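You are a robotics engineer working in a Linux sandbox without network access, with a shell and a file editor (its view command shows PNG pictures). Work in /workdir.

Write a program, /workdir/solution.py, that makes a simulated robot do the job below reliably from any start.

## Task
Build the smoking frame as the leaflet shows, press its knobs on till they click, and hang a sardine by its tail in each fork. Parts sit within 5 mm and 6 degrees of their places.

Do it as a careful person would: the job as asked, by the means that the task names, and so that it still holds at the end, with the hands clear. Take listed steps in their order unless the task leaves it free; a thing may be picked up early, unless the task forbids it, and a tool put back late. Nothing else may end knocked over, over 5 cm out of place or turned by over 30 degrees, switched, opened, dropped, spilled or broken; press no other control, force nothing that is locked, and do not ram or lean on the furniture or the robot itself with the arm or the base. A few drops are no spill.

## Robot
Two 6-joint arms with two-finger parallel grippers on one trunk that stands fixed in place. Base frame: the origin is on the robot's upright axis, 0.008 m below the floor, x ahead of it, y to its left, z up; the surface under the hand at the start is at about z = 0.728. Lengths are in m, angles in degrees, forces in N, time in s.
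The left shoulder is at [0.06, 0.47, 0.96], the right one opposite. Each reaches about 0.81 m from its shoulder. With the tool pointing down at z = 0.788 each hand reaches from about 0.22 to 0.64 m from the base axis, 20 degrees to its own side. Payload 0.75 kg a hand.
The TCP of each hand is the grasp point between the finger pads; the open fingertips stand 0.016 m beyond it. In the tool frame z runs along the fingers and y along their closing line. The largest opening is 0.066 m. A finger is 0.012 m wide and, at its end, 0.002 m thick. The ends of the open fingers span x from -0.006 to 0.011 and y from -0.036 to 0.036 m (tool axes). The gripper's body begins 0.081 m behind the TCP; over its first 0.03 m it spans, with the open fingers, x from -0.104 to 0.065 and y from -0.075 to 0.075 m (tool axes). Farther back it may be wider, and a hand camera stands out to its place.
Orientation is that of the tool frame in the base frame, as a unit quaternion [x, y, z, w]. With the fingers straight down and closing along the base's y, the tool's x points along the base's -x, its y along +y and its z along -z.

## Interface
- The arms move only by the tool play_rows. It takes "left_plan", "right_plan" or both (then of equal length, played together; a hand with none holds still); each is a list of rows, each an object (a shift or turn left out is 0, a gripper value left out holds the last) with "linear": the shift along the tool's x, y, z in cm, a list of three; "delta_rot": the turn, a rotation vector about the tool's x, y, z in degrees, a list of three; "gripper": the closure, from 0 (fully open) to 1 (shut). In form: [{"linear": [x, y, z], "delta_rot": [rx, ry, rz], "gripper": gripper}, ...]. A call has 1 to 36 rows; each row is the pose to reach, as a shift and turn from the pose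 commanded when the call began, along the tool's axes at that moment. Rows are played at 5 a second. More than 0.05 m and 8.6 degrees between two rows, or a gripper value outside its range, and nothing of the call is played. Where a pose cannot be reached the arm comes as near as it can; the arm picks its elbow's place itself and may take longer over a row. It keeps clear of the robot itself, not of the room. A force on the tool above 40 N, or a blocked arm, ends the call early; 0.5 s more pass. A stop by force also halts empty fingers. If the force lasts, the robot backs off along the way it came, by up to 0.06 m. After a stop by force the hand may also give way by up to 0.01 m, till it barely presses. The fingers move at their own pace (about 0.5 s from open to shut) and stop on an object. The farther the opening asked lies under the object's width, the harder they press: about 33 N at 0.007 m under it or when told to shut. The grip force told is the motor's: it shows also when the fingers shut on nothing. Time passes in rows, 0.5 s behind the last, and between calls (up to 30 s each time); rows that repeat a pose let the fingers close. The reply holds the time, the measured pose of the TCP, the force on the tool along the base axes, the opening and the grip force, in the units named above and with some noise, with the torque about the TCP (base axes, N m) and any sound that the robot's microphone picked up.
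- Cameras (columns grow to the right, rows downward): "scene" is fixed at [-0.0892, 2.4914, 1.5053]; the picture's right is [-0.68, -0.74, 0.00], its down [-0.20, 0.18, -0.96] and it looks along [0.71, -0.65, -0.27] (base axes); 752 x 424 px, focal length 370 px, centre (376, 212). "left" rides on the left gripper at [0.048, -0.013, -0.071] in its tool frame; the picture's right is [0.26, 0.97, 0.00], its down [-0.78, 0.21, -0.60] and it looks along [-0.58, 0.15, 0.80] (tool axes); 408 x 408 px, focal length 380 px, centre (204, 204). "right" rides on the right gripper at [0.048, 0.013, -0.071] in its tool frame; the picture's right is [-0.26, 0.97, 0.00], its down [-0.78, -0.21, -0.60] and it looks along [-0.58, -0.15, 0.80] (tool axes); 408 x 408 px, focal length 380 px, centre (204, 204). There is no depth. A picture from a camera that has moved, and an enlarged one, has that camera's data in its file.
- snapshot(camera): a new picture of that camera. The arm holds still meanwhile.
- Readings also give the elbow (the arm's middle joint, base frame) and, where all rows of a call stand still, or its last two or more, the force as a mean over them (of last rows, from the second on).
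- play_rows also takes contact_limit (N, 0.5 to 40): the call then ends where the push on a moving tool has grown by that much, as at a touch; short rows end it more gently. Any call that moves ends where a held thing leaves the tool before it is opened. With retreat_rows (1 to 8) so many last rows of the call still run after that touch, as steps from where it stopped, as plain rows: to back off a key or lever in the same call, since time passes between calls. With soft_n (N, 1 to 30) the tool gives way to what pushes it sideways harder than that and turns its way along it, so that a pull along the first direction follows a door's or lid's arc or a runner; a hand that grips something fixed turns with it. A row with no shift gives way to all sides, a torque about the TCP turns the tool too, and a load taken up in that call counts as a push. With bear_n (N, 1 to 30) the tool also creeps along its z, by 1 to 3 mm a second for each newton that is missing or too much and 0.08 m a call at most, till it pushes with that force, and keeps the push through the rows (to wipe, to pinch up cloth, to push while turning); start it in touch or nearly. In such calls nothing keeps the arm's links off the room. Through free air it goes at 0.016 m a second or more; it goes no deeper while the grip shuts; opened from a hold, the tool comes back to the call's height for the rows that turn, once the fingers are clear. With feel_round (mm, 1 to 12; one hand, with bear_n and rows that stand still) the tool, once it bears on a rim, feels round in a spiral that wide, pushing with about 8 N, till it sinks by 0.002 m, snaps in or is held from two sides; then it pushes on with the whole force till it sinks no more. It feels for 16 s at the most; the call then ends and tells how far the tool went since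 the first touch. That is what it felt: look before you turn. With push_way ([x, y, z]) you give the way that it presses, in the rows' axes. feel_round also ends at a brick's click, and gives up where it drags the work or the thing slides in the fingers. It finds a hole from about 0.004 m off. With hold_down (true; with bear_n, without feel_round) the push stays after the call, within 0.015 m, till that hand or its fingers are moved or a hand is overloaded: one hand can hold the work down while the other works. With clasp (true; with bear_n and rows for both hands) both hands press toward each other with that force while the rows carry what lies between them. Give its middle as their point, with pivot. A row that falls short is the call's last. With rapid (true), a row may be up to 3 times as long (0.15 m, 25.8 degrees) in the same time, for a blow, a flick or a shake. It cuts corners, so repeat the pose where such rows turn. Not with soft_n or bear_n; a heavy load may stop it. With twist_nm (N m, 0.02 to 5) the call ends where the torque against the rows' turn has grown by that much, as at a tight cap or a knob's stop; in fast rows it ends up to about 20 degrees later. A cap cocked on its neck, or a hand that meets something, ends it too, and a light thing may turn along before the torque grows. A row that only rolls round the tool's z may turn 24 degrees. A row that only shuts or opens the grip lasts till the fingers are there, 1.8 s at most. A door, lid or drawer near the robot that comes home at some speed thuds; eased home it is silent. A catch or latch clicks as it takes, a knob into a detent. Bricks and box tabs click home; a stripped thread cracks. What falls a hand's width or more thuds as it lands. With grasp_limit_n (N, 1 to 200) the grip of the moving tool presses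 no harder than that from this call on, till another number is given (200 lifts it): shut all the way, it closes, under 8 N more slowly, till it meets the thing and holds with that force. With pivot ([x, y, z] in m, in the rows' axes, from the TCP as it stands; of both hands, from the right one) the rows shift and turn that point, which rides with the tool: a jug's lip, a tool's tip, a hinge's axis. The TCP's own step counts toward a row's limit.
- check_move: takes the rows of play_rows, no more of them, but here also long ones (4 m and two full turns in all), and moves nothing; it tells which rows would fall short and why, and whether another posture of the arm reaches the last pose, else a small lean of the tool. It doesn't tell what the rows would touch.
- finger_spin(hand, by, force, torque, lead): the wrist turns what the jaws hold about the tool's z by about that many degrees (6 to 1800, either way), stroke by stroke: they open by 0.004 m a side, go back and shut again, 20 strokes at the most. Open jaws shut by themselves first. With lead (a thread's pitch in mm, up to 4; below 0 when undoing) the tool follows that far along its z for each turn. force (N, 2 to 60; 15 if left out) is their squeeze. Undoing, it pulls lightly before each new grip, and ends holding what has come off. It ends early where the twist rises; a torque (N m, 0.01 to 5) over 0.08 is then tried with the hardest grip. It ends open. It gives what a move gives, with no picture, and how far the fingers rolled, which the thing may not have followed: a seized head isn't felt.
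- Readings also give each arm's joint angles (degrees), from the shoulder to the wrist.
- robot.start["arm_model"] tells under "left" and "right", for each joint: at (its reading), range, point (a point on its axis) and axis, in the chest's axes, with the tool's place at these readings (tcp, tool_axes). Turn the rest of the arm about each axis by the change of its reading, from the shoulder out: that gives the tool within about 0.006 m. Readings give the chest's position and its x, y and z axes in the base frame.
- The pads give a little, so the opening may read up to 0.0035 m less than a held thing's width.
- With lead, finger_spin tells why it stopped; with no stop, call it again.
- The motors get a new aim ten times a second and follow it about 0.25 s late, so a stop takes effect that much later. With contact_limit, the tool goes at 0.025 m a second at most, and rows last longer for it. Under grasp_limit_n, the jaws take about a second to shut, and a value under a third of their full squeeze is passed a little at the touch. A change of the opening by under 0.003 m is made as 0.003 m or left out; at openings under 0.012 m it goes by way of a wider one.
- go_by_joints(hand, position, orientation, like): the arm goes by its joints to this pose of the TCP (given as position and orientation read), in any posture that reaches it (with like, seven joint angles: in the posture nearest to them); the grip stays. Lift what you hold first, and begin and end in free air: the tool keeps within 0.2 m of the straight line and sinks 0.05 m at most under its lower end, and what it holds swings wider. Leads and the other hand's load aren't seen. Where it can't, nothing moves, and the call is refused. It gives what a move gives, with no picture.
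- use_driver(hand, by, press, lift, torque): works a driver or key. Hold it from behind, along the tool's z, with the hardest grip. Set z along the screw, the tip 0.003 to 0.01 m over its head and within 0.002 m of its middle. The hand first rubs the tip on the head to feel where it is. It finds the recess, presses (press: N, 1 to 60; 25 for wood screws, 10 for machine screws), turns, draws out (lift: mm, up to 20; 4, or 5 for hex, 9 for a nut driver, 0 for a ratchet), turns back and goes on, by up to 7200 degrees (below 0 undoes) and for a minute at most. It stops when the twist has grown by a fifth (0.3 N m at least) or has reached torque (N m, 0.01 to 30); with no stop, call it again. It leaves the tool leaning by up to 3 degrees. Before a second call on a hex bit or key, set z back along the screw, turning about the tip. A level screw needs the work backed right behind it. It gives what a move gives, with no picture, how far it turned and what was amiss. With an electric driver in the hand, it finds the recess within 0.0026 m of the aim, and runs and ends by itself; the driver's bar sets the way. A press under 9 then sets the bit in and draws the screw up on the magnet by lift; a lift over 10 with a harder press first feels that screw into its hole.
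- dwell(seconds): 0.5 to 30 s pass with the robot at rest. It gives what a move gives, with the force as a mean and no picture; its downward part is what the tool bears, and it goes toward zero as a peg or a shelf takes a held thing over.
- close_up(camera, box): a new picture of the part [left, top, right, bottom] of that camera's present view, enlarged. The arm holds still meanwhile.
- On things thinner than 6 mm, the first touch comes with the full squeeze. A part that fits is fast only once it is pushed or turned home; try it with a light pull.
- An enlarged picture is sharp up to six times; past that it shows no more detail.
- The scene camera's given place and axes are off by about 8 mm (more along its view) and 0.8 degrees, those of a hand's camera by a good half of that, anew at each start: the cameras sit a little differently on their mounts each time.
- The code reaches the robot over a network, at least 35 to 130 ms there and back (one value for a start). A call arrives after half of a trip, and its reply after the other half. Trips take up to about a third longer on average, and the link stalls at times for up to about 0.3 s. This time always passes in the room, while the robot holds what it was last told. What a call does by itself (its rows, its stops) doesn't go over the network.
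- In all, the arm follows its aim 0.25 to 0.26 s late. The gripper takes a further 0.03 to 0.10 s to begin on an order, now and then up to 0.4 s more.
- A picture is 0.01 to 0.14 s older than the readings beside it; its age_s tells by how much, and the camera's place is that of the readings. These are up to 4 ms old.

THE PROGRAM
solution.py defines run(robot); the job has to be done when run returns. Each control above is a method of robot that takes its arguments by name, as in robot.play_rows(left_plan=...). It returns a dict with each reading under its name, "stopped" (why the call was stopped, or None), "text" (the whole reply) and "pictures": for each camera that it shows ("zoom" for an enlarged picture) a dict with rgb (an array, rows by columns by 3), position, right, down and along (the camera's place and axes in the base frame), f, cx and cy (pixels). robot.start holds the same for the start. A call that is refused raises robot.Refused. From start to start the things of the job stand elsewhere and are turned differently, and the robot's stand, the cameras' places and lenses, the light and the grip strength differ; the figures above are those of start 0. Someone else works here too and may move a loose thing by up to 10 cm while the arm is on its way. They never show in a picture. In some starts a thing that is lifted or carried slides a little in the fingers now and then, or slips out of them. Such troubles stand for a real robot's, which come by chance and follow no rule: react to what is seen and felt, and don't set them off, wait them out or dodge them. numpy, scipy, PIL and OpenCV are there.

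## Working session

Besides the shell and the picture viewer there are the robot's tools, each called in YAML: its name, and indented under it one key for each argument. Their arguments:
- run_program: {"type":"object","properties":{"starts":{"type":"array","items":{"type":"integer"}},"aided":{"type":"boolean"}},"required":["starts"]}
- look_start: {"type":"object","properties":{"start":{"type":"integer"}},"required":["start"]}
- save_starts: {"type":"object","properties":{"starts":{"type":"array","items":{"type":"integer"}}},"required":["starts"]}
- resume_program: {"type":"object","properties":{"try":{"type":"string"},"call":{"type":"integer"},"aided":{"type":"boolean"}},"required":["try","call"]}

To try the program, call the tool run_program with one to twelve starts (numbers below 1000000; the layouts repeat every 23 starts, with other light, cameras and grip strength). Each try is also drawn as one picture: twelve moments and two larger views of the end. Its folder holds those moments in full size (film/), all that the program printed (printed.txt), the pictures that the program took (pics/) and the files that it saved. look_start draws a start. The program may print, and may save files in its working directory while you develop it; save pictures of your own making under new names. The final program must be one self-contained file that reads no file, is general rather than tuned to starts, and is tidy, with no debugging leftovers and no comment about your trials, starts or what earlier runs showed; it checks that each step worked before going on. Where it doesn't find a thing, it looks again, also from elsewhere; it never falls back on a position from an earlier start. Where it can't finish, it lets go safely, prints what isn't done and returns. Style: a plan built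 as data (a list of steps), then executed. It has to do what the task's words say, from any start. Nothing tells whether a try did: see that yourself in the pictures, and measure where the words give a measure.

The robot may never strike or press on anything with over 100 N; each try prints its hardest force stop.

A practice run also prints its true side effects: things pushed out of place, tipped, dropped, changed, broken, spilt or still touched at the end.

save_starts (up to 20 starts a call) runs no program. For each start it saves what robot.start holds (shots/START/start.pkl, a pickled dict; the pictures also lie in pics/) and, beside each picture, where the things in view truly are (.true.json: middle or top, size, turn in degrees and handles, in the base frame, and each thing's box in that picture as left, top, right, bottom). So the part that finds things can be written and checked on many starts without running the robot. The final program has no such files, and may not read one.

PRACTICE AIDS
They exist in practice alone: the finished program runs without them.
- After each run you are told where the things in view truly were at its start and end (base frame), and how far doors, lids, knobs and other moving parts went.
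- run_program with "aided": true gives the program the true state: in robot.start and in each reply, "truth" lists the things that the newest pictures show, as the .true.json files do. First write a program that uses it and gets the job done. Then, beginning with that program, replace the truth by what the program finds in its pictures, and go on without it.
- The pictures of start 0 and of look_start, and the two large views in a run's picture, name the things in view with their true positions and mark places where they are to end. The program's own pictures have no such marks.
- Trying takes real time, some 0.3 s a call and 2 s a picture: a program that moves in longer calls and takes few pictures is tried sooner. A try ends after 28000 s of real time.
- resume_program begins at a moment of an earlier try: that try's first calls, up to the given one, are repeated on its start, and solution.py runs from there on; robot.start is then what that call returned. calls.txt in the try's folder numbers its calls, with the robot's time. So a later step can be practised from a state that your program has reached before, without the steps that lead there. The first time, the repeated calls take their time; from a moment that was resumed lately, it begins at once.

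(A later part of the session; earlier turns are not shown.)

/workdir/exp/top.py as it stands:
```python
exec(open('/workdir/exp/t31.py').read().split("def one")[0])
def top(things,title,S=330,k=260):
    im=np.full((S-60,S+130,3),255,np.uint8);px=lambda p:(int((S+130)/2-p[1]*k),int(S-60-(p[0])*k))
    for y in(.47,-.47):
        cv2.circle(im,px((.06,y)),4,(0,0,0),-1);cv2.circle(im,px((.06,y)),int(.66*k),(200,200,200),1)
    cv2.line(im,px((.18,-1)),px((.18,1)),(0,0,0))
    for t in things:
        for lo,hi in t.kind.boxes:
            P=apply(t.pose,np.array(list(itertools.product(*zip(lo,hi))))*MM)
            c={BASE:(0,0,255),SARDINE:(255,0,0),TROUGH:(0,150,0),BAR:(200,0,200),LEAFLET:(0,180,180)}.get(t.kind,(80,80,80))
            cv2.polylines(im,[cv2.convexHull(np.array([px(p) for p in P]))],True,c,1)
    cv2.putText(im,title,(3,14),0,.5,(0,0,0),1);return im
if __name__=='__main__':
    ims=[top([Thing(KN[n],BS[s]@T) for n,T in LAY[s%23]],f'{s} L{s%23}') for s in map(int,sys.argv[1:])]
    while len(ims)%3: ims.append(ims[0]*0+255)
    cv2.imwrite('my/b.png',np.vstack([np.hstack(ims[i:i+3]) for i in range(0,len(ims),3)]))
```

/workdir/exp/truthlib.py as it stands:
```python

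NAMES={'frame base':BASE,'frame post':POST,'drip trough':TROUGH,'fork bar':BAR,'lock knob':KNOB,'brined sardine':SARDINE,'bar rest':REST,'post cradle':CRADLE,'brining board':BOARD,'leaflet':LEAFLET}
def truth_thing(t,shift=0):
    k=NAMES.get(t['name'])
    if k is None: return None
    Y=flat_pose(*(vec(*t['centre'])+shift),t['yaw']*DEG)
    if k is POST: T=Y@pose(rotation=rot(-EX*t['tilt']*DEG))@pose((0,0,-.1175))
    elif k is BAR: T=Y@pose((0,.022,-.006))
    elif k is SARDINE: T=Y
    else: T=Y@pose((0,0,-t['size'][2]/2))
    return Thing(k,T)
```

```bash
cd /workdir && cat src/j_work.py
```

```text
# ---------------------------------------------------------------------------
# Doing the steps
# ---------------------------------------------------------------------------

class Job:
    TRIES = 14
    LOOKS = (0.5, 0), (0.44, 0.3), (0.36, 0.8)   # for each look, the score that counts as seen and how much wider it is

    def __init__(self, robot):
        self.eyes = Finder(robot)
        self.room = self.eyes.room
        self.planner = Planner(self.room)
        self.frame = Frame()
        self.lost = []
        self.errand, self.fumbles = None, 0   # the choice by which the held thing was taken, and how often it was offered up

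    def reach(self, choice):
        """Bring the fingers to a thing, after a last look at it; returns the tool's pose there."""
        arm, thing, grip = choice.arm, choice.thing, choice.grip
        self.eyes.park(self.room.other(arm))
        self.eyes.travel(arm, choice.pick.postures[0])
        built_in = thing in self.frame.whole()
        start, local = (inv(thing.pose) @ arm.kin.forward(q) for q in choice.pick.postures[:2])
        fit = self.eyes.measure([arm.snapshot()], thing, pose((thing.pose @ local)[:3, 3]), (3, 3, 0.7, 0, 0, 1.5), keep=built_in)
        if norm(fit.x[:3]) > (10 if built_in else 7) * MM:
            raise Lost(thing) if built_in or fit.score < 0.6 else Trouble("it lies elsewhere")
        tool = arm.kin.within_reach(fit.pose @ local)
        near, arm.way_out = between(tool, fit.pose @ start, 1 / 3), [fit.pose @ start]
        arm.line(near, grip=grip.opening)
        arm.settle(near, frame=tool[:3, :3])
        arm.line(tool, step=0.005)
        arm.settle(tool, (1.5, 1, 1), (1.5, 1.5, 1.5), frame=tool[:3, :3], tries=2)
        return tool

    def gather(self, arm, grip, tool):
        """Narrow the fingers on a sardine by stages, while their tips come down to where it lies."""
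        widths = np.linspace(grip.opening, grip.width + 5 * MM, 4)
        for wider, width in zip(widths, [*widths[1:], widths[-1]]):
            sink = min(self.room.headroom(tool, wider), self.room.headroom(tool, width), 12 * MM) + (-MM if wider > width else MM)
            arm.line(shifted(tool, -sink * EZ), grip=width, free=False, grasp_limit_n=SARDINE.squeeze)

    def slide(self, choice, parts):
        """Draw some joined parts over the table."""
        arm, grip = choice.arm, choice.grip
        print('  slide', arm.side, choice.thing.kind.name, round(choice.cost, 1), (grip.tool[:3, 3] / MM).round(), np.arcsin(grip.tool[2, :2]) / DEG, (choice.pick.postures[1] / DEG).round(), 'call', self.eyes.robot.n)  # DEBUG
        tool = self.reach(choice)
        if choice.thing.kind is SARDINE:
            self.gather(arm, grip, tool)
        self.lost.append(parts[0])
        arm.shut(choice.thing.kind.squeeze)
        before = arm.tool
        if arm.width > 0.4 * grip.width - MM:
            arm.haul([before @ T for T in choice.pick.way])
        change = flat_pose(*arm.tool[:2, 3], 0, yaw_of(arm.tool @ inv(before))) @ flat_pose(*-before[:2, 3], 0, 0)
        for part in parts:
            part.pose = change @ part.pose
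        print('  slid', parts[0].pose[:3, 3], yaw_of(parts[0].pose) / DEG)  # DEBUG
        arm.way_out = [arm.tool @ BACK_OFF]
        arm.open(grip.opening)
        arm.withdraw()

    def push(self, choice, force):
        """Move a thing over the table with the fingertips, which bear down with this force meanwhile."""
        arm, thing = choice.arm, choice.thing
        print('  slide PUSH', arm.side, thing.kind.name, round(choice.cost, 1), (choice.grip.tool[:3, 3] / MM).round(), (choice.pick.postures[1] / DEG).round(), 'call', self.eyes.robot.n)  # DEBUG
        tool = self.reach(choice)
        self.lost += [min(self.room.all(BOARD), key=lambda board: norm(board.middle - thing.middle), default=thing), thing]
        arm.stroke([tool @ T for T in choice.pick.way], FINGERTIP, force)
        thing.pose = shifted(thing.pose, (arm.tool - tool)[:3, 3] * (1, 1, 0))
        arm.way_out = [shifted(arm.tool, 0.05 * EZ)]
        arm.withdraw()

    def draw(self, choice):
        """Slide a loose thing as planned, or as a closer look at it suggests."""
        if self.eyes.inspect(choice.thing) < 0.42:
            raise Lost(choice.thing)
        choice = self.planner.draw_nearer([choice.thing]) or choice
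        if choice.grip.width:
            self.slide(choice, [choice.thing])
        else:
            self.push(choice, 4)

    def tidy(self, step):
        """Push back a board that a sardine took along."""
        if step.tries < 5 and (choice := cheapest(map(self.planner.shove, self.room.all(BOARD)))):
            self.push(choice, 0)
        else:
            step.done = True

    def take(self, choice):
        """Grip a thing and lift it."""
        arm, thing = choice.arm, choice.thing
        tool = self.reach(choice)
        arm.held, thing.grip, self.errand, self.fumbles = thing, choice.grip, choice, 0
        arm.shut(thing.kind.squeeze)
        arm.check_hold()
        arm.line(*lifted(tool))
        arm.way_out = []

    def clear(self, step):
        """Bring forward a thing that the posts would bar the way to."""
        if arm := self.room.holder():
            self.set_down(arm, self.planner.aside(arm) or self.errand.pick)
        things = self.planner.hemmed_in(self.frame) if step.tries < 5 else []
        if holds := [hold for thing in things for hold in self.planner.holds(thing)]:
            self.take(cheapest(holds))
        elif drag := self.planner.draw_nearer([thing for thing in things if thing.kind is TROUGH]):
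            self.draw(drag)
        else:
            step.done = True

    def awkward(self, steps, choice):
        """Whether the frame should stand elsewhere for these steps, while it can still be slid."""
        if steps[0].kind is POST:
            return self.frame.end_on()
        if steps[0].kind is BAR:
            return not choice or choice.cost > 6
        return not self.frame.parts(SARDINE) and not all(any(cost < 6.5 for cost, _, _ in self.planner.puts(step)) for step in steps)

    def fetch(self, step):
        """Take up a thing for the step or, where the hands don't reach, slide it or the frame nearer."""
        planner, frame = self.planner, self.frame
        steps = [other for other in frame.steps if other.kind is step.kind and not other.thing]
        things = [thing for thing in self.room.all(step.kind) if thing not in frame.whole()]
        if not things:
            self.eyes.complete()
            raise Missing(f"no {step.kind.name} was at hand")
        pairs = planner.match(steps, things)
        handiest, _, choice = next((pair for pair in pairs if pair[2]), pairs[0])
        step.x, handiest.x = handiest.x, step.x
        if step.tries < 5 and self.awkward(steps, choice) and (drag := planner.bring_round(frame)):
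            self.slide(drag, frame.whole())
            return
        if not choice or choice.put.cost > 4 + 2 * step.tries:
            choice = planner.roundabout(step, [thing for _, thing, _ in pairs], choice.put.cost - 2 if choice else math.inf) or choice
        if choice:
            self.take(choice)
        elif drag := planner.draw_nearer(things):
            self.draw(drag)
        elif not frame.parts(SARDINE) and (drag := planner.bring_round(frame)):
            self.slide(drag, frame.whole())
        else:
            raise Trouble("no hand can bring it")

    def compare(self, watcher, step, thing, expected, sigma):
        """Measure a thing against its place; expected() tells its likely pose and the frame of sigma."""
        used = []
        for least, widening in self.LOOKS:
            spots = [spot + widening * (spot - spot.mean(0)) for spot in step.spots(thing)]
            pictures = self.eyes.photograph(watcher, [thing] + step.mates(), spots, step.rises, used)
            measure = functools.partial(self.eyes.measure, pictures, least=least)
            used += pictures
            try:
                step.sight_place(measure)
                thing.pose, frame = expected()
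                return measure(thing, frame, sigma)
            except Lost as lost:
                missing = lost.thing
        raise Lost(missing)

    def observe(self, arm, step):
        """Let the other hand's camera find how the held thing stands to its place."""
        arm.check_hold()
        thing = arm.held
        thing.pose = arm.tool @ inv(thing.grip.tool)
        self.compare(self.room.other(arm), step, thing, lambda: (thing.pose, arm.tool @ offset(z=10)), step.slip)
        thing.grip = thing.grip._replace(tool=inv(thing.pose) @ arm.tool)

    @staticmethod
    def feel_toward(arm, start, end):
        """Go on in short stages; False if something stands in the way."""
        stages = math.ceil(gap(start, end)[0] / 0.011)
        for k in range(stages):
            goal = between(start, end, (k + 1) / stages)
            arm.line(goal, step=0.0025, free=False)
            lag = (goal - arm.tool)[:3, 3] @ unit((end - start)[:3, 3])
            print('   lag', round(lag / MM, 1), ((goal - arm.tool)[:3, 3] / MM).round(1), arm.force)  # DEBUG
            if lag > 5 * MM:
                return False
        return True

    def put(self, arm, step, option):
        """Bring the held thing into its place."""
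        thing, way = arm.held, option.way
        tools = functools.partial(step.tools, thing=thing)
        self.eyes.travel(arm, option.postures[0])
        arm.bound_for = option.postures
        self.observe(arm, step)
        if np.any(vec(*gap(arm.tool, tools(way.path)[0])) > (15 * MM, 10 * DEG)):
            raise Trouble("it has shifted in the hand")
        entry = tools(way.entry)
        if entry:
            for tool in entry + tools(way.core)[:1]:
                arm.line(tool)
                arm.way_out.insert(0, tool)
            self.observe(arm, step)
        for _ in range(4):
            hover, gate, end = tools(way.core)
            distance, angle = gap(arm.tool, hover)
            print('  hover off', round(distance / MM, 1), round(angle / DEG, 1))  # DEBUG
            if distance < 8 * MM and angle < 6 * DEG:
                arm.way_out = [gate, hover] + entry[::-1]
                arm.line(hover, gate, step=0.004)
                arm.settle(gate, step.slack, step.twist_slack, apply(inv(thing.grip.tool), vec(*step.tip) * MM), step.place()[:3, :3])
                if self.feel_toward(arm, gate, end):
                    self.observe(arm, step)
                    miss = norm(thing.point(*step.tip) - apply(step.place() @ way.core[-1], vec(*step.tip) * MM))
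                    print('  end off', round(miss / MM, 1), vec(*gap(arm.tool, tools(way.core)[-1])) / (MM, DEG))  # DEBUG
                    if miss < 6 * MM:
                        break
                arm.line(gate, free=False)
            arm.line(hover)
            arm.way_out = entry[::-1]
            self.observe(arm, step)
        else:
            raise Trouble("it does not go in")
        if way.close:
            arm.line(*tools(way.close), step=0.003, turn=2 * DEG, free=False)

    def let_go(self, arm):
        thing = arm.held
        thing.pose = arm.tool @ inv(thing.grip.tool)
        arm.open(thing.grip.opening)
        arm.held, arm.bound_for, arm.way_out = None, [], [arm.tool @ BACK_OFF]
        arm.withdraw()

    def set_down(self, arm, option):
        """Lay the held thing on the mat."""
        tool = option.way @ arm.held.grip.tool
        self.eyes.travel(arm, option.postures[-1])
        arm.way_out = lifted(tool)
        arm.line(lifted(tool)[0], shifted(tool, 11 * MM * EZ))
        self.feel_toward(arm, shifted(tool, 11 * MM * EZ), shifted(tool, MM * EZ))
        self.let_go(arm)

    def confirm(self, step):
        """Look whether a thing that was let go sits in its place."""
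        thing = step.thing

        def expected():
            seat = step.seat(thing)
            return seat, pose(apply(seat, vec(*step.tip) * MM), step.place()[:3, :3])
        try:
            miss = self.compare(step.watcher, step, thing, expected, step.play).x[:6] / np.repeat((MM, DEG), 3)
        except Lost as lost:
            step.thing = None if lost.thing is thing else thing
            raise
        print('  sits', miss.round(1))  # DEBUG
        if np.any(np.abs(miss) > step.allowed):
            step.thing = None
            raise Trouble("it sits askew")
        if step.kind is SARDINE and miss[1] < -5:
            if step.redone < 2 and self.hang_deeper(step):
                return
            thing.pose = step.seat(thing)
        step.done = True

    def hang_deeper(self, step):
        """Grip a sardine that hangs far out on its fork again and carry it inward; False if the hand can't."""
        arm, sardine = self.room.other(step.watcher), step.thing
        step.redone += 1
        option, tool = self.planner.putting(arm, step)(sardine.grip), sardine.pose @ sardine.grip.tool
        approach = option and self.planner.rate(arm, [tool @ BACK_OFF, tool], sardine.grip.opening, self.room.gauge(without=[sardine]))
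        if approach:
            tool = self.reach(Choice(0, arm, sardine, sardine.grip, approach))
            arm.held = sardine
            with contextlib.suppress(Trouble):
                arm.shut(SARDINE.squeeze)
                arm.line(shifted(tool, 2 * MM * EZ), *step.tools(option.way.close, sardine), step=0.003, free=False)
            self.let_go(arm)
        return bool(approach)

    def attempt(self, step):
        """Take up a thing for the step and put it in its place or, if that hand can't, hand it over."""
        if not self.room.holder():
            self.fetch(step)
        arm = self.room.holder()
        if not arm:
            return
        thing = arm.held
        self.eyes.park(self.room.other(arm))
        option = self.errand.put and self.planner.putting(arm, step)(thing.grip)
        print('  put', step.x, arm.side, option and (round(option.cost, 1), (option.postures[-2] / DEG).round()), 'call', self.eyes.robot.n)  # DEBUG
        self.fumbles += 1
        if option and self.fumbles % 3:
            self.put(arm, step, option)
            step.thing, step.watcher = thing, self.room.other(arm)
            self.let_go(arm)
            self.frame.reopen(Review)
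        else:
            relay = self.planner.relay(step, [self.errand._replace(grip=thing.grip)])
            self.set_down(arm, relay[1] if relay else self.errand.pick)

    def bring(self, step):
        if not step.thing:
            self.attempt(step)
        if step.thing:
            self.confirm(step)

    def press(self, step):
        """Press a knob on with the fingertips till it clicks; one that has clicked before may still be fast."""
        choice = self.planner.pressing(self.frame.part(KNOB, step.x))
        arm, point = choice.arm, apply(inv(choice.grip.tool), (KNOB_HEIGHT + 6) * MM * EZ)
        print('  press', arm.side, round(choice.cost, 1), (choice.pick.postures[1] / DEG).round())  # DEBUG
        above = self.reach(choice)
        arm.way_out.insert(0, above)
        touching = shifted(above, -8 * MM * EZ)
        arm.line(touching, step=0.003, free=False)
        step.force = arm.press(touching, point, step.force + 9 if step.force else 60) or step.force
        arm.withdraw()
        if not step.force:
            raise Trouble("it did not click")
        step.done = True

    def review(self, step):
        """Have each sardine looked at once more, since hanging one may upset another."""
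        self.frame.reopen(HangSardine)
        step.done = True

    def recover(self):
        """Draw the hands back into free air, and find again what has moved or fallen."""
        for arm in self.room.arms:
            arm.bound_for = []
            if arm.held and not arm.holds():
                self.lost.append(arm.held)
                self.let_go(arm)
            arm.withdraw()
        while self.lost:
            thing = self.lost[0]
            if thing in self.frame.whole():
                group = self.frame.group([self.frame.base] + self.frame.parts(TROUGH))
                group.members = self.frame.whole()
                self.eyes.relocate(group)
                self.frame.move(group.pose, group.members)
            elif not any(arm.held is thing for arm in self.room.arms):
                self.eyes.relocate(thing)
            self.lost = [other for other in self.lost if other is not thing]

    def build(self):
        self.frame.base = self.eyes.survey()
        while self.frame.open_steps():
            step = self.frame.open_steps()[0]
            if step.tries >= self.TRIES:
                raise Trouble(f"{step} keeps failing")
            self.planner.whim = 0.7 * max(step.tries - 1, 0)
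            step.tries += 0.5
            print(step, 'try', step.tries, 'call', self.eyes.robot.n)  # DEBUG
            try:
                self.recover()
                getattr(self, step.action)(step)
            except Trouble as trouble:
                print(f"{step}: {trouble}")
                step.tries += self.TRIES / 3 if isinstance(trouble, Missing) else 0.5
                if isinstance(trouble, Lost):
                    self.lost.append(trouble.thing.members[0])
            if step.done:
                step.tries = 0
            if not self.room.holder() and any([arm.hear("pop") for arm in self.room.arms]):
                print("A knob has come loose")
                self.frame.reopen(SetKnob, PressKnob)

    def clear_hands(self):
        """Put back what is still held, and take both hands away."""
        for arm in sorted(self.room.arms, key=lambda arm: bool(arm.held)):
            with contextlib.suppress(Trouble):
                arm.withdraw()
                if arm.held:
                    self.set_down(arm, self.errand.pick)
            with contextlib.suppress(Trouble):
                self.eyes.park(arm)


def run(robot):
    job = Job(robot)
    try:
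        job.build()
    except Trouble as trouble:
        print(f"Giving up: {trouble}")
    job.clear_hands()
    for step in job.frame.open_steps():
        print(f"Not done: {step}")
```

```bash
cd /workdir && cat src/h_steps.py && cat exp/t31.py
```

```text
# ---------------------------------------------------------------------------
# The steps of the job: where each thing goes, by which ways, and what is looked at
# ---------------------------------------------------------------------------

class Way:
    """A thing's poses, measured from its place.

    The entry leads to the three poses of the core: the thing is looked at in the first, aimed finely
    in the second, and is in its place in the third. The close eases it into the pose in which it is let go.
    Facing tells whether the fingers have to point along the place's y or against it.
    """

    def __init__(self, core, cost=0.0, entry=(), close=(), facing=0):
        self.entry, self.core, self.close, self.cost, self.facing = entry, core, close, cost, facing
        self.path = [*entry, *core, *close]


def hanging_ways(hanging):
    """A sardine's ways into a fork: from the fork's side, or tail first through the frame and back."""
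    ways = []
    for turn, yaw in itertools.product(SARDINE.turns, both_ways(0, 12)):
        def poses(*points):
            return [offset(y=y, z=z) @ spin(EZ, yaw) @ spin(EX, pitch) @ hanging @ turn for y, z, pitch in points]
        close = poses((0, 3.5, 0), (0, 0.5, 0))
        ways.append(Way(poses((-51, 6, 0), (-42, 6, 0), (-4, 3.5, 0)), (yaw / 12) ** 2, close=close, facing=1))
        ways += [Way(poses((-51, 6, pitch), (-42, 6, pitch), (-8, 4, pitch / 2)), (yaw / 12) ** 2 + pitch / 25,
                     poses((110, -10, pitch), (70, z, pitch), (y, z, pitch)), close, facing=-1)
                 for y, z, pitch in ((-37, -37, 22), (-30, -34, 34), (-23, -31, 44))]
    return ways


class Step:
    """One thing brought to its place, x millimetres along the frame."""

    action = "bring"
    kind = None
    tip = (0, 0, 0)               # the thing's point that has to meet its place
    slack = (0.8, 0.8, 1.8)       # how finely that point is aimed, mm
    twist_slack = (0.7, 0.7, 5)   # and the thing's turn, degrees
    upright = np.eye(4)           # its pose in its place
    play = (2, 2, 3, 2, 2, 0)     # how far it is likely to settle from that, mm and degrees
    allowed = (3.5, 3.5, 3.5, 4, 4, 4)   # and how far it may
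    slip = (3, 1.5, 2, 1.5, 3, 1.5)      # how far it is likely to be off in the hand
    rises = (10, 45)              # how steeply the other hand looks down on it, degrees
    ways = []

    def __init__(self, frame, x=0):
        self.frame, self.x = frame, x
        self.thing, self.watcher, self.done, self.tries = None, None, False, 0

    def __str__(self):
        return f"the {self.kind.name} at {self.x:+.0f} mm along the frame"

    def mates(self):
        """The parts that the thing goes into or onto."""
        return [self.frame.base] + self.frame.parts(TROUGH)

    def sight_place(self, measure):
        """Measure the place and tie the pictures' cameras to it."""
        self.frame.sight(measure, [self.frame.base], self.place(), (2.5, 2.5, 2, 0, 0, 0.2))

    def tools(self, poses, thing):
        """The tool's poses that bring the held thing to these ones, which are measured from its place."""
        return [self.place() @ T @ thing.grip.tool for T in poses]

    def seat(self, thing):
        """The pose that the thing has in its place, turned as nearly as it is now."""
        return min((self.place() @ self.upright @ turn for turn in self.kind.turns), key=lambda T: gap(T, thing.pose)[1])


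class ClearWay(Step):
    action = "clear"

    def __str__(self):
        return "the clearing of the posts' surroundings"


class StandPost(Step):
    kind = POST
    ways = [Way([offset(z=z) @ turn for z in (46, 33, 3)]) for turn in SPINS]

    def place(self):
        return self.frame.base.pose @ offset(self.x, SOCKET_Y, PLATE_TOP)

    def spots(self, post):
        return [self.frame.base.around(self.x, SOCKET_Y, SOCKET_TOP, 55), post.around(0, 0, COLLAR, 50)]


class LayTrough(Step):
    kind = TROUGH
    slack, twist_slack, rises = (1.2, 1.2, 2), (1.5, 1.0, 0.8), (30, 70)
    play, allowed = (2, 2, 2, 3, 1.5, 1.5), (4.2, 4.2, 2.6, 4, 1.8, 4)
    ways = [Way([offset(y=25 * np.sign(tilt), z=z) @ spin(EX, -tilt) @ offset(y=-25 * np.sign(tilt)) @ turn
                 for z in (32, 9, 1.5)], abs(tilt) / 6) for turn in SPINS[::9] for tilt in both_ways(0, 6, 12, 18, 24)]

    def place(self):
        return self.frame.base.pose @ offset(self.x, SEAT_Y, PLATE_TOP)

    def spots(self, trough):
        return [trough.around(x, 0, 12, 70) for x in (-60, 60)]


class LayBar(Step):
    kind = BAR
    twist_slack, rises = (1.0, 0.45, 0.3), (20, 60)
    play, allowed = (1, 1, 3, 3, 0.8, 0.3), (3.5, 3.5, 3.5, 10, 1.2, 1.2)
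    ways = [Way([offset(z=z) for z in (40, 29, 3)])]

    def mates(self):
        return self.frame.parts(POST)

    def place(self):
        a, b = (self.frame.part(POST, x) for x in both_ways(SOCKET_X))
        a, b = (post.point(0, 0, POST_LENGTH) - EZ * (POST_LENGTH - COLLAR) * MM for post in (a, b))
        return flat_pose(*(a + b) / 2, math.atan2(*(b - a)[1::-1]))

    def spots(self, bar):
        return [post.around(0, 0, POST_LENGTH, 50) for post in self.mates()]

    def sight_place(self, measure):
        for post in self.mates():
            measure(post, post.pose, (0.7, 0.7, 1.5, 0.8, 0.8, 0)).anchor(post.pose)


class SetKnob(Step):
    kind = KNOB
    rises = (0, 30)
    upright = offset(z=3)
    play, allowed = (1, 1, 3, 3, 3, 0), (3.5, 3.5, 8, 10, 10, 4)
    ways = [Way([offset(z=z) @ turn for z in (30, 20, 7)]) for turn in SPINS]

    def mates(self):
        return [self.frame.part(POST, self.x), self.frame.part(BAR)]

    def place(self):
        return self.frame.part(POST, self.x).pose @ offset(z=COLLAR + BAR_HEIGHT)

    def spots(self, knob):
        return [self.frame.part(POST, self.x).around(0, 0, POST_LENGTH, 55)]

    def sight_place(self, measure):
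        self.frame.sight(measure, self.mates(), self.place(), (2, 2, 1.5, 0.3, 0.3, 0.3))
        with contextlib.suppress(Lost):
            measure(self.frame.part(POST, self.x), self.place(), (0.5, 0.5, 0.3, 0.1, 0.1, 0))


class PressKnob(Step):
    action = "press"
    force = None   # at which it clicked

    def __str__(self):
        return f"the press on the knob at {self.x:+.0f} mm along the frame"


class HangSardine(Step):
    kind = SARDINE
    tip = (NECK, 0, 0)
    slack, twist_slack, rises = (1, 2, 1.5), (3, 3, 4), (18, 55)
    upright = pose(rotation=axes_zy(EY, EX)) @ offset(-NECK)
    play, allowed = (1.5, 6, 2, 3, 3, 8), (6, 31, 7, 20, 20, 45)
    slip = (3, 1.5, 2, 6, 4, 5)
    ways = hanging_ways(upright)
    redone = 0

    def mates(self):
        return self.frame.parts(BAR)

    def place(self):
        return self.frame.part(BAR).pose @ offset(self.x, -15, 1)

    def spots(self, sardine):
        fork = self.frame.part(BAR).around(self.x, -30, 5, 60)
        return [np.vstack([sardine.around(NECK + 8, 0, 0, 60), fork]), sardine.around(-65, 0, 0, 65)]

    def sight_place(self, measure):
        self.frame.sight(measure, self.mates(), self.place(), (2, 2.5, 1.5, 1.5, 0.3, 0.4))


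class Tidy(Step):
    action = "tidy"

    def __str__(self):
        return "the return of the boards"


class Review(Step):
    action = "review"

    def __str__(self):
        return "the last look at the sardines"


PLAN = ([(ClearWay, 0)]
        + [(StandPost, x) for x in both_ways(SOCKET_X)]
        + [(LayTrough, x) for x in both_ways(SEAT_X)]
        + [(LayBar, 0)]
        + [(SetKnob, x) for x in both_ways(SOCKET_X)]
        + [(PressKnob, x) for x in both_ways(SOCKET_X)]
        + [(HangSardine, x) for x in sorted(FORKS, key=abs, reverse=True)]
        + [(Tidy, 0), (Review, 0)])


class Frame:
    """The smoking frame, as far as it is built."""

    def __init__(self):
        self.base = None
        self.steps = [step(self, x) for step, x in PLAN]

    def open_steps(self):
        return [step for step in self.steps if not step.done]

    def end_on(self):
        return abs(self.base.pose[0, 0]) > 0.45

    def reopen(self, *sorts):
        for step in self.steps:
            step.done = step.done and not isinstance(step, sorts)

    def whole(self):
        return [self.base] + [step.thing for step in self.steps if step.thing]

    def group(self, parts):
        """Some parts as one rigid thing, in the base's frame."""
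        group = Thing(copy.copy(BASE), self.base.pose)
        group.kind.shape, group.members = Shape(), parts
        for part in parts:
            group.kind.shape.add(part.kind.shape, inv(group.pose) @ part.pose)
        return group

    def move(self, where, parts):
        """Take note that these parts have moved as the base would by going there."""
        change = where @ inv(self.base.pose)
        for part in parts:
            part.pose = change @ part.pose

    def sight(self, measure, parts, about, sigma):
        """Measure the frame, or its swaying top, by some parts, and tie the pictures' cameras to them."""
        try:
            fit = measure(self.group(parts), about, sigma)
        except Lost:
            raise Lost(self.base) from None
        where = between(self.base.pose, fit.pose, 0.5 if norm(fit.x[:3]) < 5 * MM else 1)
        self.move(where, [part for part in self.whole() if self.base in parts or part.kind not in (BASE, TROUGH)])
        fit.anchor(where)

    def parts(self, kind):
        return [step.thing for step in self.steps if step.kind is kind and step.thing]

    def part(self, kind, x=0):
        return next(step.thing for step in self.steps if step.kind is kind and step.x == x)
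import os; os.environ['OMP_NUM_THREADS']='1';os.environ['OPENBLAS_NUM_THREADS']='1'
import sys; sys.path.insert(0,'/workdir')
from off import *
exec(open('exp/truthlib.py').read())
LAY,BS=pickle.load(open('my/lay.pkl','rb'));KN={k.name:k for k in NAMES.values()}
log,pics=load('016');NEW=pickle.load(open('my/lay2.pkl','rb'))
def world(s):
    L=Lookout(Fake(log,pics));B=BS[s];R=L.room;R.table=B[2,3];R.unknown=[]
    R.things=[Thing(KN[n],B@T) for n,T in LAY[s%23] if n!='leaflet']
    b=[t.middle for t in R.all(BOARD)];bar=R.all(BAR)[0];M=flat_pose(*bar.pose[:2,3],R.table,yaw_of(bar.pose)+math.pi/2)
    R.mat=bundle([block(M,(-100,-600,-999),(600,600,999))])
    if s%23 in NEW:
        R.things=[Thing(KN[n],B@T) for n,T in NEW[s%23][0]];M,h=NEW[s%23][1];R.mat=bundle([(inv(B@M),h)])
    R.unknown=R.unseen(-2000,2000,1100)
    F=Frame();F.base=R.all(BASE)[0]
    return L,F,Planner(R)
class Dry(Job):
    def __init__(J,L,F,P): J.eyes,J.frame,J.planner,J.room=L,F,P,L.room;J.out='';J.c=None;J.trace=[]
    def slide(J,c,parts):
        T=c.thing.pose@c.grip.tool;ch=T@c.pick.way[-1]@inv(T)
        for p in parts: p.pose=ch@p.pose
        J.out+='D' if parts[0].kind is BASE else 'd';J.trace.append([Thing(t.kind,t.pose) for t in J.room.things])
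    def take(J,c): J.c=c
    def draw(J,c):
        if c.grip.width: return J.slide(c,[c.thing])
        T=c.thing.pose@c.grip.tool;c.thing.pose=shifted(c.thing.pose,(apply(T@c.pick.way[-1],FINGERTIP)-apply(T,FINGERTIP))*(1,1,0));J.out+='h' 
def one(s,keep=None):
    L,F,P=world(s);R=L.room;out=[];t0=time.time();J=Dry(L,F,P)
    for st in [s for s in F.steps if s.kind]:
        st.tries=1
        J.out='';J.c=None;things=[t for t in R.all(st.kind) if t not in F.whole()]
        try:
            for k in range(9):
                if not J.c: J.fetch(st)
            if not J.c: raise Trouble()
            c=J.c;th=c.thing;p=c.put
            out.append(J.out+(f'{c.arm.side[0]}{c.cost:.0f}' if p else 'rel'))
        except Trouble:
            if not things: out.append('---');continue
            th=things[0];pk=any(P.picks(a,t) for a in R.arms for t in things);pt=any(f(g) for f in[P.putting(a,st) for a in R.arms] for g in st.kind.grips)
            out.append(J.out+('REL' if pk and pt else 'PUT' if pk else 'PIK' if pt else 'NON'))
        st.thing=th;th.pose=st.seat(th)
    if keep is not None: keep+=J.trace
    B=F.base.pose
    return f'{s:3d} L{s%23:<2d} {BS[s][0,3]:.2f} {BS[s][1,3]:+.2f} {yaw_of(BS[s])/DEG:4.0f} '+' '.join(out)+(f' -> {B[0,3]:.2f} {B[1,3]:.2f} {yaw_of(B)/DEG:.0f}' if 'D' in ''.join(out) else '')+f' {time.time()-t0:.0f}s'
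UNIQ=list({(s%23,round(BS[s][0,3]/.02),round(BS[s][1,3]/.02)):s for s in sorted(BS,reverse=True) if BS[s] is not None}.values())
if __name__=='__main__':
    import multiprocessing as mp
    ss=[int(a) for a in sys.argv[1:]] or sorted(UNIQ,key=lambda s:(s%23,s))
    with mp.Pool(2) as p:
        for r in p.imap(one,ss): print(r,flush=True)
```

```bash
cd /workdir && cat exp/plan.py && ls exp | tr '\n' ' ' && time python exp/t31.py 22 87
```

```text
exec(open('/workdir/exp/state.py').read())
exec('def top'+open('/workdir/exp/top.py').read().split('def top')[1].split("if __name__")[0])
ims=[]
for a in sys.argv[1:]:
    r,_,n=a.partition(':');J=job(r,int(n or 10**9));im=top(J.room.things,a,460,380)
    T,h=J.room.mat;P=apply(inv(T[0]),np.array([(1,1,0),(1,-1,0),(-1,-1,0),(-1,1,0)])*h[0])
    cv2.polylines(im,[np.array([(int(295-p[1]*380),int(400-p[0]*380)) for p in P])],True,(0,200,0),1);ims.append(im)
while len(ims)%2: ims.append(ims[0]*0+255)
cv2.imwrite('my/b.png',np.vstack([np.hstack(ims[i:i+2]) for i in range(0,len(ims),2)]))
_res.py begin.py calls.py dbg.py e1.py e10.py e11.py e2.py e3.py e4.py e5.py e6.py e7.py e8.py e9.py go.py grip.py harness.py hung.py lay.py mini.py none.py o.sh pic.py plan.py refit.py res.py res.sh s.sh show.py state.py stock.py surv.py t20.py t21.py t22.py t23.py t24.py t25.py t26.py t27.py t28.py t29.py t30.py t31.py t32.py t33.py t34.py t35.py t36.py t37.py t38.py t39.py t40.py t41.py t42.py t43.py t44.py t45.py t46.py t47.py t48.py t50.py t51.py t52.py t53.py t54.py t55.py t56.py t57.py t58.py t59.py t60.py t61.py t62.py top.py tr.py truthlib.py v13.py  22 L22 0.68 -0.18  -19 DDDl1 PUT r3 DDrel r2 l1 r3 r1 r2 r1 rel rel drel -> 0.55 -0.18 -27 47s
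 87 L18 0.60 -0.06 -179 DDr1 PUT r5 Dr6 r2 r1 rel l1 l2 r5 r5 dPUT PUT -> 0.51 -0.13 -161 33s
real	0m47.498s
user	1m18.759s
sys	0m0.563s
```

```bash
cd /workdir && cat exp/t62.py; cat exp/top.py; grep -n "BASE" src/c_parts.py
```

```text
exec(open('/workdir/exp/state.py').read())
for run in ('030_start15','030_start16'):
  J=job(run);P=J.planner;R=J.room
  for arm in R.arms:
    out=[]
    for flip in (1,-1):
      for lean in (30,40,45,48,50,52):
        best=None
        for d in np.arange(.5,.8,.002):
            p=arm.kin.shoulder*(1,1,0)+vec(d,0,R.table+.009)
            T=pose(p,axes_zy(vec(math.sin(lean*DEG),0,-math.cos(lean*DEG)),EY*flip))@offset(-3,0,-16)
            s=arm.kin.solutions(T,1*DEG)
            if s: best=d,s[0],T
        if not best: continue
        b=R.hand_balls(best[2],0)
        out.append(f'{"camup" if best[2][2,0]>0 else "camdn"} {lean}: {best[0]:.3f} clr {((b[:,2]-b[:,3])[b[:,3]>.01].min()-R.table)/MM:.0f} q5 {best[1][4]/DEG:.0f}')
    print(run,arm.side,round(R.table,3),out)
exec(open('/workdir/exp/t31.py').read().split("def one")[0])
def top(things,title,S=330,k=260):
    im=np.full((S-60,S+130,3),255,np.uint8);px=lambda p:(int((S+130)/2-p[1]*k),int(S-60-(p[0])*k))
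    for y in(.47,-.47):
        cv2.circle(im,px((.06,y)),4,(0,0,0),-1);cv2.circle(im,px((.06,y)),int(.66*k),(200,200,200),1)
    cv2.line(im,px((.18,-1)),px((.18,1)),(0,0,0))
    for t in things:
        for lo,hi in t.kind.boxes:
            P=apply(t.pose,np.array(list(itertools.product(*zip(lo,hi))))*MM)
            c={BASE:(0,0,255),SARDINE:(255,0,0),TROUGH:(0,150,0),BAR:(200,0,200),LEAFLET:(0,180,180)}.get(t.kind,(80,80,80))
            cv2.polylines(im,[cv2.convexHull(np.array([px(p) for p in P]))],True,c,1)
    cv2.putText(im,title,(3,14),0,.5,(0,0,0),1);return im
if __name__=='__main__':
    ims=[top([Thing(KN[n],BS[s]@T) for n,T in LAY[s%23]],f'{s} L{s%23}') for s in map(int,sys.argv[1:])]
    while len(ims)%3: ims.append(ims[0]*0+255)
    cv2.imwrite('my/b.png',np.vstack([np.hstack(ims[i:i+3]) for i in range(0,len(ims),3)]))
230:BASE = Kind("base", base_shape(),
```

```bash
cd /workdir && cat src/c_parts.py
```

```text
# ---------------------------------------------------------------------------
# The kinds of things and the ways to grip them, in millimetres
# ---------------------------------------------------------------------------

SOCKET_X, SOCKET_Y, SOCKET_TOP, PLATE_TOP = 190.0, 32.0, 36.6, 7.0
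SEAT_X, SEAT_Y = 86.0, -10.5
POST_LENGTH, COLLAR, BAR_HEIGHT, KNOB_HEIGHT, TROUGH_HEIGHT, BOARD_HEIGHT = 235.0, 210.0, 8.0, 31.0, 24.0, 10.0
FORKS = (-145, -87, -29, 29, 87, 145)
NECK, FLATNESS = 63.4, 0.53
GIRTH = [(-93.5, 2), (-88, 6.7), (-78, 11.3), (-62, 15.1), (-44, 17.3), (-26, 17.7), (-8, 17.1),
         (12, 14.8), (32, 10.9), (48, 7.2), (NECK, 3.4)]
SPINS = [spin(EZ, a) for a in range(0, 360, 20)]
FLANKS = [np.eye(4), spin(EX, 180)]
CORNERS = ((1, 1), (-1, 1), (-1, -1), (1, -1))


def rounded(half_x, half_y, radius, z):
    return [(x * (half_x - radius) + radius * math.cos(a), y * (half_y - radius) + radius * math.sin(a), z)
            for k, (x, y) in enumerate(CORNERS) for a in (k + np.linspace(0, 1, 5)) * math.pi / 2]


def base_shape():
    """Origin under the plate's middle; x runs along it and the sockets stand on the +y side."""
    s = Shape()
    s.box((-209.4, -54.4, 0), (209.4, 54.4, PLATE_TOP))
    s.path([(x * 209.4, y * 54.4, PLATE_TOP) for x, y in CORNERS], closed=True)
    for side in (1, -1):
        s.turned([(11, PLATE_TOP), (11, SOCKET_TOP), (7.4, SOCKET_TOP)], range(3), at=(side * SOCKET_X, SOCKET_Y))
        rim = [[(side * SEAT_X + x * half_x, SEAT_Y + y * half_y, PLATE_TOP + rise) for x, y in CORNERS]
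               for half_x, half_y, rise in ((82, 29.2, 0), (83.8, 30.8, 6), (83.8, 30.8, 0))]
        for loop in rim:
            s.path(loop, closed=True)
        for k in range(4):
            s.solid([loop[j] for loop in rim for j in (k - 1, k)])
    return s


def post_shape():
    """Origin under the foot; z runs up to the pin."""
    s = Shape()
    s.turned([(4.9, 0), (6, 1.7), (6, COLLAR - 4), (10, COLLAR - 4), (10, COLLAR), (4, COLLAR),
              (4, POST_LENGTH - 4.4), (1.6, POST_LENGTH)], rings=(0, 3, 4, 7))
    return s


def knob_shape():
    """Origin under the hole; z runs up to the head."""
    s = Shape()
    s.turned([(12, 0), (12, 18), (14, 21), (14, 27), (10, KNOB_HEIGHT)], rings=(0, 2, 3, 4))
    return s


def trough_shape():
    """Origin under its middle; x runs along it."""
    s = Shape()
    s.path(rounded(80, 27, 6, TROUGH_HEIGHT), closed=True)
    s.path(rounded(78.8, 25.8, 5, TROUGH_HEIGHT), closed=True)
    s.solid(rounded(80, 27, 6, TROUGH_HEIGHT)[::2] + rounded(78, 25, 6, 0)[::2])
    return s


def bar_shape():
    """Origin under the middle of the line through the eyes; the forks point to -y."""
    s = Shape()
    s.box((-181, -8, 0), (181, 8, BAR_HEIGHT))
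    for y, z in itertools.product((-8, 8), (0, BAR_HEIGHT)):
        s.path([(-181, y, z), (181, y, z)])
    for x in (-SOCKET_X, SOCKET_X):
        s.turned([(4.4, 0), (12, 0), (12, BAR_HEIGHT), (4.4, BAR_HEIGHT)], range(4), at=(x, 0))
    for x, side in itertools.product(FORKS, (1, -1)):
        s.cone((x + side * 7.4, -8, 4.5), (x + side * 7.4, -44, 8.3), 1.8, 1.8)
        s.cone((x + side * 7.4, -44, 8.3), (x + side * 12.8, -55, 9.6), 1.8, 1.8)
    return s


def sardine_shape():
    """Origin in its middle; x runs to the tail and z through its flanks."""
    s = Shape()
    for (a, radius_a), (b, radius_b) in zip(GIRTH, GIRTH[1:]):
        s.cone((a, 0, 0), (b, 0, 0), radius_a, radius_b, flat=FLATNESS)
    s.path([(NECK, 3.4, 0), (93.5, 17.3, 0), (80, 0, 0), (93.5, -17.3, 0), (NECK, -3.4, 0)])
    for side in (1, -1):
        s.solid([(x, side * y, z) for x, y in ((NECK, -3.4), (NECK, 3.4), (93.5, 17.3), (80, 0)) for z in (-0.1, 0.1)])
    return s


def slab_shape(half_x, half_y, height):
    s = Shape()
    s.path([(x * half_x, y * half_y, height) for x, y in CORNERS], closed=True)
    return s


def finger_shape(side):
    """One finger in the tool's frame, with the gripper shut."""
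    s = Shape()
    tip = np.array([(8.2, 1.5, 16), (8.2, 0, 16), (-1.9, 0, 16), (-1.9, 1.5, 16)]) * (1, side, 1)
    waist = np.array([(17.5, 24, -33), (17.5, 5, -33), (-19.8, 5, -33), (-19.8, 24, -33)]) * (1, side, 1)
    root = np.array([(x, y, z) for x in (29, -30) for y in (7.5, 28) for z in (-50, -66)]) * (1, side, 1)
    s.solid([tip, waist])
    s.solid(np.vstack([waist, root]))
    s.path([(tip[0] + waist[0]) / 2, tip[0], tip[1], tip[2], waist[2]])
    return s


def hand_shape():
    """The gripper without its fingers, in the tool's frame."""
    s = Shape()
    for low, high in (((-33, -76, -118), (30, 76, -81)), ((-22, -62, -81), (20, 62, -62)),
                      ((-104, -26, -150), (-55, 26, -84)), ((25, -28, -100), (66, 28, -66)),
                      ((-58, -40, -230), (40, 40, -118))):
        s.box(low, high)
    return s


Grip = collections.namedtuple("Grip", "tool width opening cost")


def grips(point, way, across, width, depth, leans, room=10, cost=0.0):
    """Grips on a point from a way that leans about the closing line; the tips pass it by depth."""
    return [Grip(pose(vec(*point) * MM, axes_zy(rot(across * lean * DEG) @ way, across * flip))
                 @ pose(vec(-2.5, 0, depth - 16) * MM),
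                 width * MM, min(width + 2 * room, 66) * MM, cost + (lean / 45) ** 2)
            for lean in leans for flip in (1, -1)]


def both_ways(*values):
    return sorted({sign * value for value in values for sign in (1, -1)})


def post_grips():
    """About the middle; the shallow ones suit a hand that has to lean across a lying post."""
    return ([grip for T in SPINS for z, cost in ((120, 0), (145, 1), (90, 1.5))
             for grip in grips((0, 0, z), -T[:3, 0], T[:3, 1], 12, 7, both_ways(0, 15, 30, 42), room=7, cost=cost)]
            + [grip for T in (spin(EZ, 180 + lean) for lean in both_ways(30, 35, 40)) for z in (120, 95)
               for grip in grips((0, 0, z), -T[:3, 0], T[:3, 1], 12, 4.2, both_ways(0, 15, 30), room=4.5, cost=6 * abs(T[1, 0]))])


def knob_grips():
    return [grip for T in SPINS[:9] for z, leans in ((24, (0, 15, 30, 40, 50, 70, 90)), (19, (125,)))
            for grip in grips((0, 0, z), -EZ, T[:3, 1], 28, 10, both_ways(*leans), room=8)]


def trough_grips():
    return [grip for x in both_ways(0, 20, 40)
            for grip in grips((x, 0, 18), -EZ, EY, 54, 6, both_ways(0, 15, 30, 40, 48), cost=(x / 20) ** 2)]


def bar_grips():
    """Across the bar's middle, or across the two prongs of a fork next to it."""
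    found = grips((0, 0, 4), -EZ, EY, 16, 5, both_ways(0, 15, 30, 40), room=7)
    for x, (y, z) in itertools.product(FORKS[2:4], ((-19, 5.6), (-33, 7.1))):
        found += grips((x, y, z), -EZ, EX, 18.4, 6, both_ways(0, 15, 30, 42, 54), room=6, cost=(y / 20) ** 2)
    return found


def girth(x):
    return np.interp(x, *zip(*GIRTH))


def sardine_grips():
    return [grip for way in (EZ, -EZ) for x, cost in ((-20, 0), (-35, 0.5), (0, 1))
            for grip in grips((x, 0, 0), way, EY, 2 * girth(x), 5.5,
                              both_ways(0, 10, 20, 30, 42, 52), room=7, cost=cost)]


def base_handles():
    """A socket, or the rim of a seat."""
    return ([grip for x, T in itertools.product(both_ways(SOCKET_X), SPINS[:9])
             for grip in grips((x, SOCKET_Y, 27), -EZ, T[:3, 1], 22, 8, both_ways(0, 20, 35, 50))]
            + [grip for x, y in itertools.product(both_ways(40, 80, 120, 150), both_ways(30.3))
               for grip in grips((x, SEAT_Y + y, 14), -EZ, EY, 1, 3, both_ways(30, 48), cost=2)])


def post_handles():
    """Just above the socket."""
    return [grip for T in SPINS for grip in grips((0, 0, 50), -T[:3, 0], T[:3, 1], 12, 7, (-30, -42), room=8)]


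def trough_handles():
    """Across an end, or by an end's wall."""
    return [grip for side in (1, -1) for grip in grips((side * 68, 0, 18), -EZ, EY, 54, 6, both_ways(30, 42, 52))
            + grips((side * 79.4, 0, 21), -EZ, EX, 1.2, 6, both_ways(20, 32, 42))]


def sardine_handles():
    """By the head, the middle or the tail's root; a hand from askew behind an end turns the fish into line as it shuts."""
    found = []
    for (end, outward, cost), skew, roll in itertools.product(((-72, -1, 1), (-26, 0, 0), (48, 1, 1)), both_ways(0, 25, 42, 52), both_ways(0, 8, 16)):
        x, T = end * (1 - abs(skew) / 200), spin(EZ, skew) @ spin(EX, roll)
        if outward or not skew:
            found += grips((x, 0, -4.5), -T[:3, 2], T[:3, 1], 2 * girth(x), 4, outward * vec(30, 42, 50) if skew else both_ways(0, 15, 30, 42, 50),
                           room=6 + abs(skew) / 2.5, cost=cost + (roll / 12) ** 2 + (skew / 40) ** 4)
    return found


def board_handles():
    """Beside the middle of an edge."""
    return [grip for k, half in enumerate((102.5, 97.5) * 2) for out, along, _ in [spin(EZ, 90 * k)[:3, :3].T]
            for grip in grips(out * (half + 17) + 4.5 * EZ, -EZ, along, 0, 0, both_ways(0, 15, 30), room=25)]


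def knob_presses():
    """The shut fingers with their lowest corner a little above the head."""
    return [Grip(offset(z=KNOB_HEIGHT + 6) @ T @ spin(EY, 180 + lean) @ offset(5 * np.sign(lean) - 3.1, 0, -16), 0, 0, (lean / 35) ** 2)
            for T in SPINS for lean in both_ways(0, 15, 30, 45, 58)]


def beads(a, b, radius):
    """Balls along a line."""
    return [(*p, radius) for p in np.linspace(a, b, 2 + int(norm(vec(*a) - b) / max(1.5 * radius, 12)))]


class Kind:
    """Boxes cover a thing as an obstacle and balls as a load; squeeze is the grip it bears (N).

    Rests are the poses in which it lies on a flat top, and sway is how far it may be turned out of
    them (degrees). Turns leave it as it was. Handles are grips by which it is drawn over the table.
    Rolls are the angles through which the fingers may turn it about its length as they shut.
    """

    def __init__(self, name, shape, boxes, balls=(), grips=(), squeeze=200,
                 rests=(np.eye(4),), sway=(0.5, 0.5, 3), turns=(np.eye(4),), handles=(), rolls=(0,)):
        self.name, self.shape, self.boxes, self.grips, self.squeeze = name, shape, boxes, grips, squeeze
        self.rests, self.sway, self.turns, self.handles, self.rolls = rests, sway, turns, handles, rolls
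        self.balls = np.array(balls, float).reshape(-1, 4) * MM


BASE = Kind("base", base_shape(),
            [((-210, -55, 0), (210, 55, PLATE_TOP))]
            + [((x - 11, SOCKET_Y - 11, 0), (x + 11, SOCKET_Y + 11, SOCKET_TOP)) for x in both_ways(SOCKET_X)],
            [(x, y, PLATE_TOP, 0) for x in (-210, 210) for y in (-55, 55)] + [(0, 0, PLATE_TOP, 0)]
            + [(x, SOCKET_Y, SOCKET_TOP - 11, 11) for x in both_ways(SOCKET_X)], handles=base_handles())
POST = Kind("post", post_shape(),
            [((-6, -6, 0), (6, 6, POST_LENGTH)), ((-10, -10, COLLAR - 4), (10, 10, COLLAR))],
            beads((0, 0, 6), (0, 0, POST_LENGTH - 6), 6) + [(0, 0, COLLAR - 2, 10)], post_grips(),
            rests=[offset(-POST_LENGTH / 2, 0, 8) @ spin(EY, 90)], sway=(2, 2, 0), turns=SPINS, handles=post_handles())
TROUGH = Kind("trough", trough_shape(), [((-80, -27, 0), (80, 27, TROUGH_HEIGHT))],
              beads((-69, -16, 12), (69, -16, 12), 13) + beads((-69, 16, 12), (69, 16, 12), 13), trough_grips(),
              sway=(2, 1, 3), turns=SPINS[::9], handles=trough_handles())
BAR = Kind("fork bar", bar_shape(),
           [((-202, -12, 0), (202, 12, BAR_HEIGHT))] + [((x - 14, -56, 2), (x + 14, 0, 11)) for x in FORKS],
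           beads((-194, 0, 5), (194, 0, 5), 8) + [(x + d, -50, 8, 6) for x in FORKS for d in (-10, 10)], bar_grips(),
           sway=(5, 1, 2), rolls=both_ways(0, 7, 14))
KNOB = Kind("knob", knob_shape(), [((-14, -14, 0), (14, 14, KNOB_HEIGHT))],
            [(0, 0, 12, 14), (0, 0, 20, 15)], knob_grips(),
            rests=[np.eye(4), offset(-15, 0, 12) @ spin(EY, 84.6), offset(z=KNOB_HEIGHT) @ spin(EY, 180)],
            sway=(3, 1, 0), turns=SPINS)
SARDINE = Kind("sardine", sardine_shape(),
               [((-94, -18, -9), (20, 18, 9)), ((20, -14, -7), (70, 14, 7)), ((70, -18, -2), (94, 18, 2))],
               [(x, y, 0, 9) for x in range(-60, 21, 20) for y in (-8, 8)] + [(-82, 0, 0, 9), (40, 0, 0, 8)]
               + [(NECK, 0, 0, 4), (91, -15, 0, 3), (91, 15, 0, 3)], sardine_grips(), squeeze=6.5,
               rests=[offset(z=9.4)], sway=(16, 4, 3), turns=FLANKS, handles=sardine_handles())
CRADLE = Kind("cradle", slab_shape(80, 22, 4),
              [((-80, -22, 0), (80, 22, 4))] + [((x - 8, -15, 0), (x + 8, 15, 18)) for x in (-66, 66)],
              [(x, y, 2, 2) for x in range(-70, 71, 20) for y in (-15, 15)])
REST = Kind("bar rest", Shape(), [((-124, -8, 0), (124, 8, 5))] + [((x - 9, -18, 0), (x + 9, 18, 14)) for x in (-115, 115)])
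BOARD = Kind("board", slab_shape(102.5, 97.5, BOARD_HEIGHT), [((-103, -98, 0), (103, 98, BOARD_HEIGHT))],
             [(x, y, 5, 5) for x in both_ways(0, 45, 90) for y in both_ways(0, 43, 86)], handles=board_handles())
LEAFLET = Kind("leaflet", Shape(), [((-225, 0.35 * z - 106, z), (225, 106 - 0.35 * z, z + 55)) for z in range(0, 270, 55)])

HAND = hand_shape()
FINGERTIP = vec(8.2, 0, 16) * MM   # its corner on the camera's side
FINGERS = {side: finger_shape(side) for side in (1, -1)}
FINGER_INSIDE = [(6.8, 0.3, 14.5), (-1, 0, 14.5), (3, 0, 14.5), (-4.5, 1.2, 4), (-10, 2.7, -11), (10, 4.5, 6), (13, 11.5, -9)]
FINGER_OUTSIDE = [(7.5, -1, 18), (-2.8, -1, 17), (3, -1, 17.5), (-7.8, 0.5, 4), (-13.3, 2, -11), (12, 7.5, 6), (15, 14.5, -9)]


class Thing:
    def __init__(self, kind, where):
        self.kind, self.pose, self.home = kind, where, where
        self.grip, self.members = None, [self]

    def blocks(self):
        return [block(self.pose, low, high) for low, high in self.kind.boxes]

    def balls(self, where=None):
        balls = self.kind.balls
        return np.column_stack([apply(self.pose if where is None else where, balls[:, :3]), balls[:, 3]])

    def load(self):
        return self.balls(inv(self.grip.tool))

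    def around(self, x, y, z, radius):
        """Points that span a ball about one of the thing's points, in millimetres."""
        return self.point(x, y, z) + np.vstack([np.eye(3), -np.eye(3)]) * radius * MM

    def extent(self, margin=15):
        """Points that span the whole thing."""
        corners = np.array(self.kind.boxes, float).reshape(-1, 3)
        return apply(self.pose, np.array(list(itertools.product(*zip(corners.min(0) - margin, corners.max(0) + margin)))) * MM)

    def covers(self, point):
        """Whether a point lies over the thing's first box."""
        low, high = vec(*self.kind.boxes[0])[:, :2] * MM
        local = apply(inv(self.pose), point)[:2]
        return np.all((low < local) & (local < high))

    def point(self, x, y, z):
        return apply(self.pose, vec(x, y, z) * MM)

    @property
    def level(self):
        """Its pose, but for a sardine's tilt."""
        return flat_pose(*self.pose[:3, 3], yaw_of(self.pose)) if self.kind is SARDINE else self.pose

    @property
    def middle(self):
        return self.balls()[:, :3].mean(0)
```

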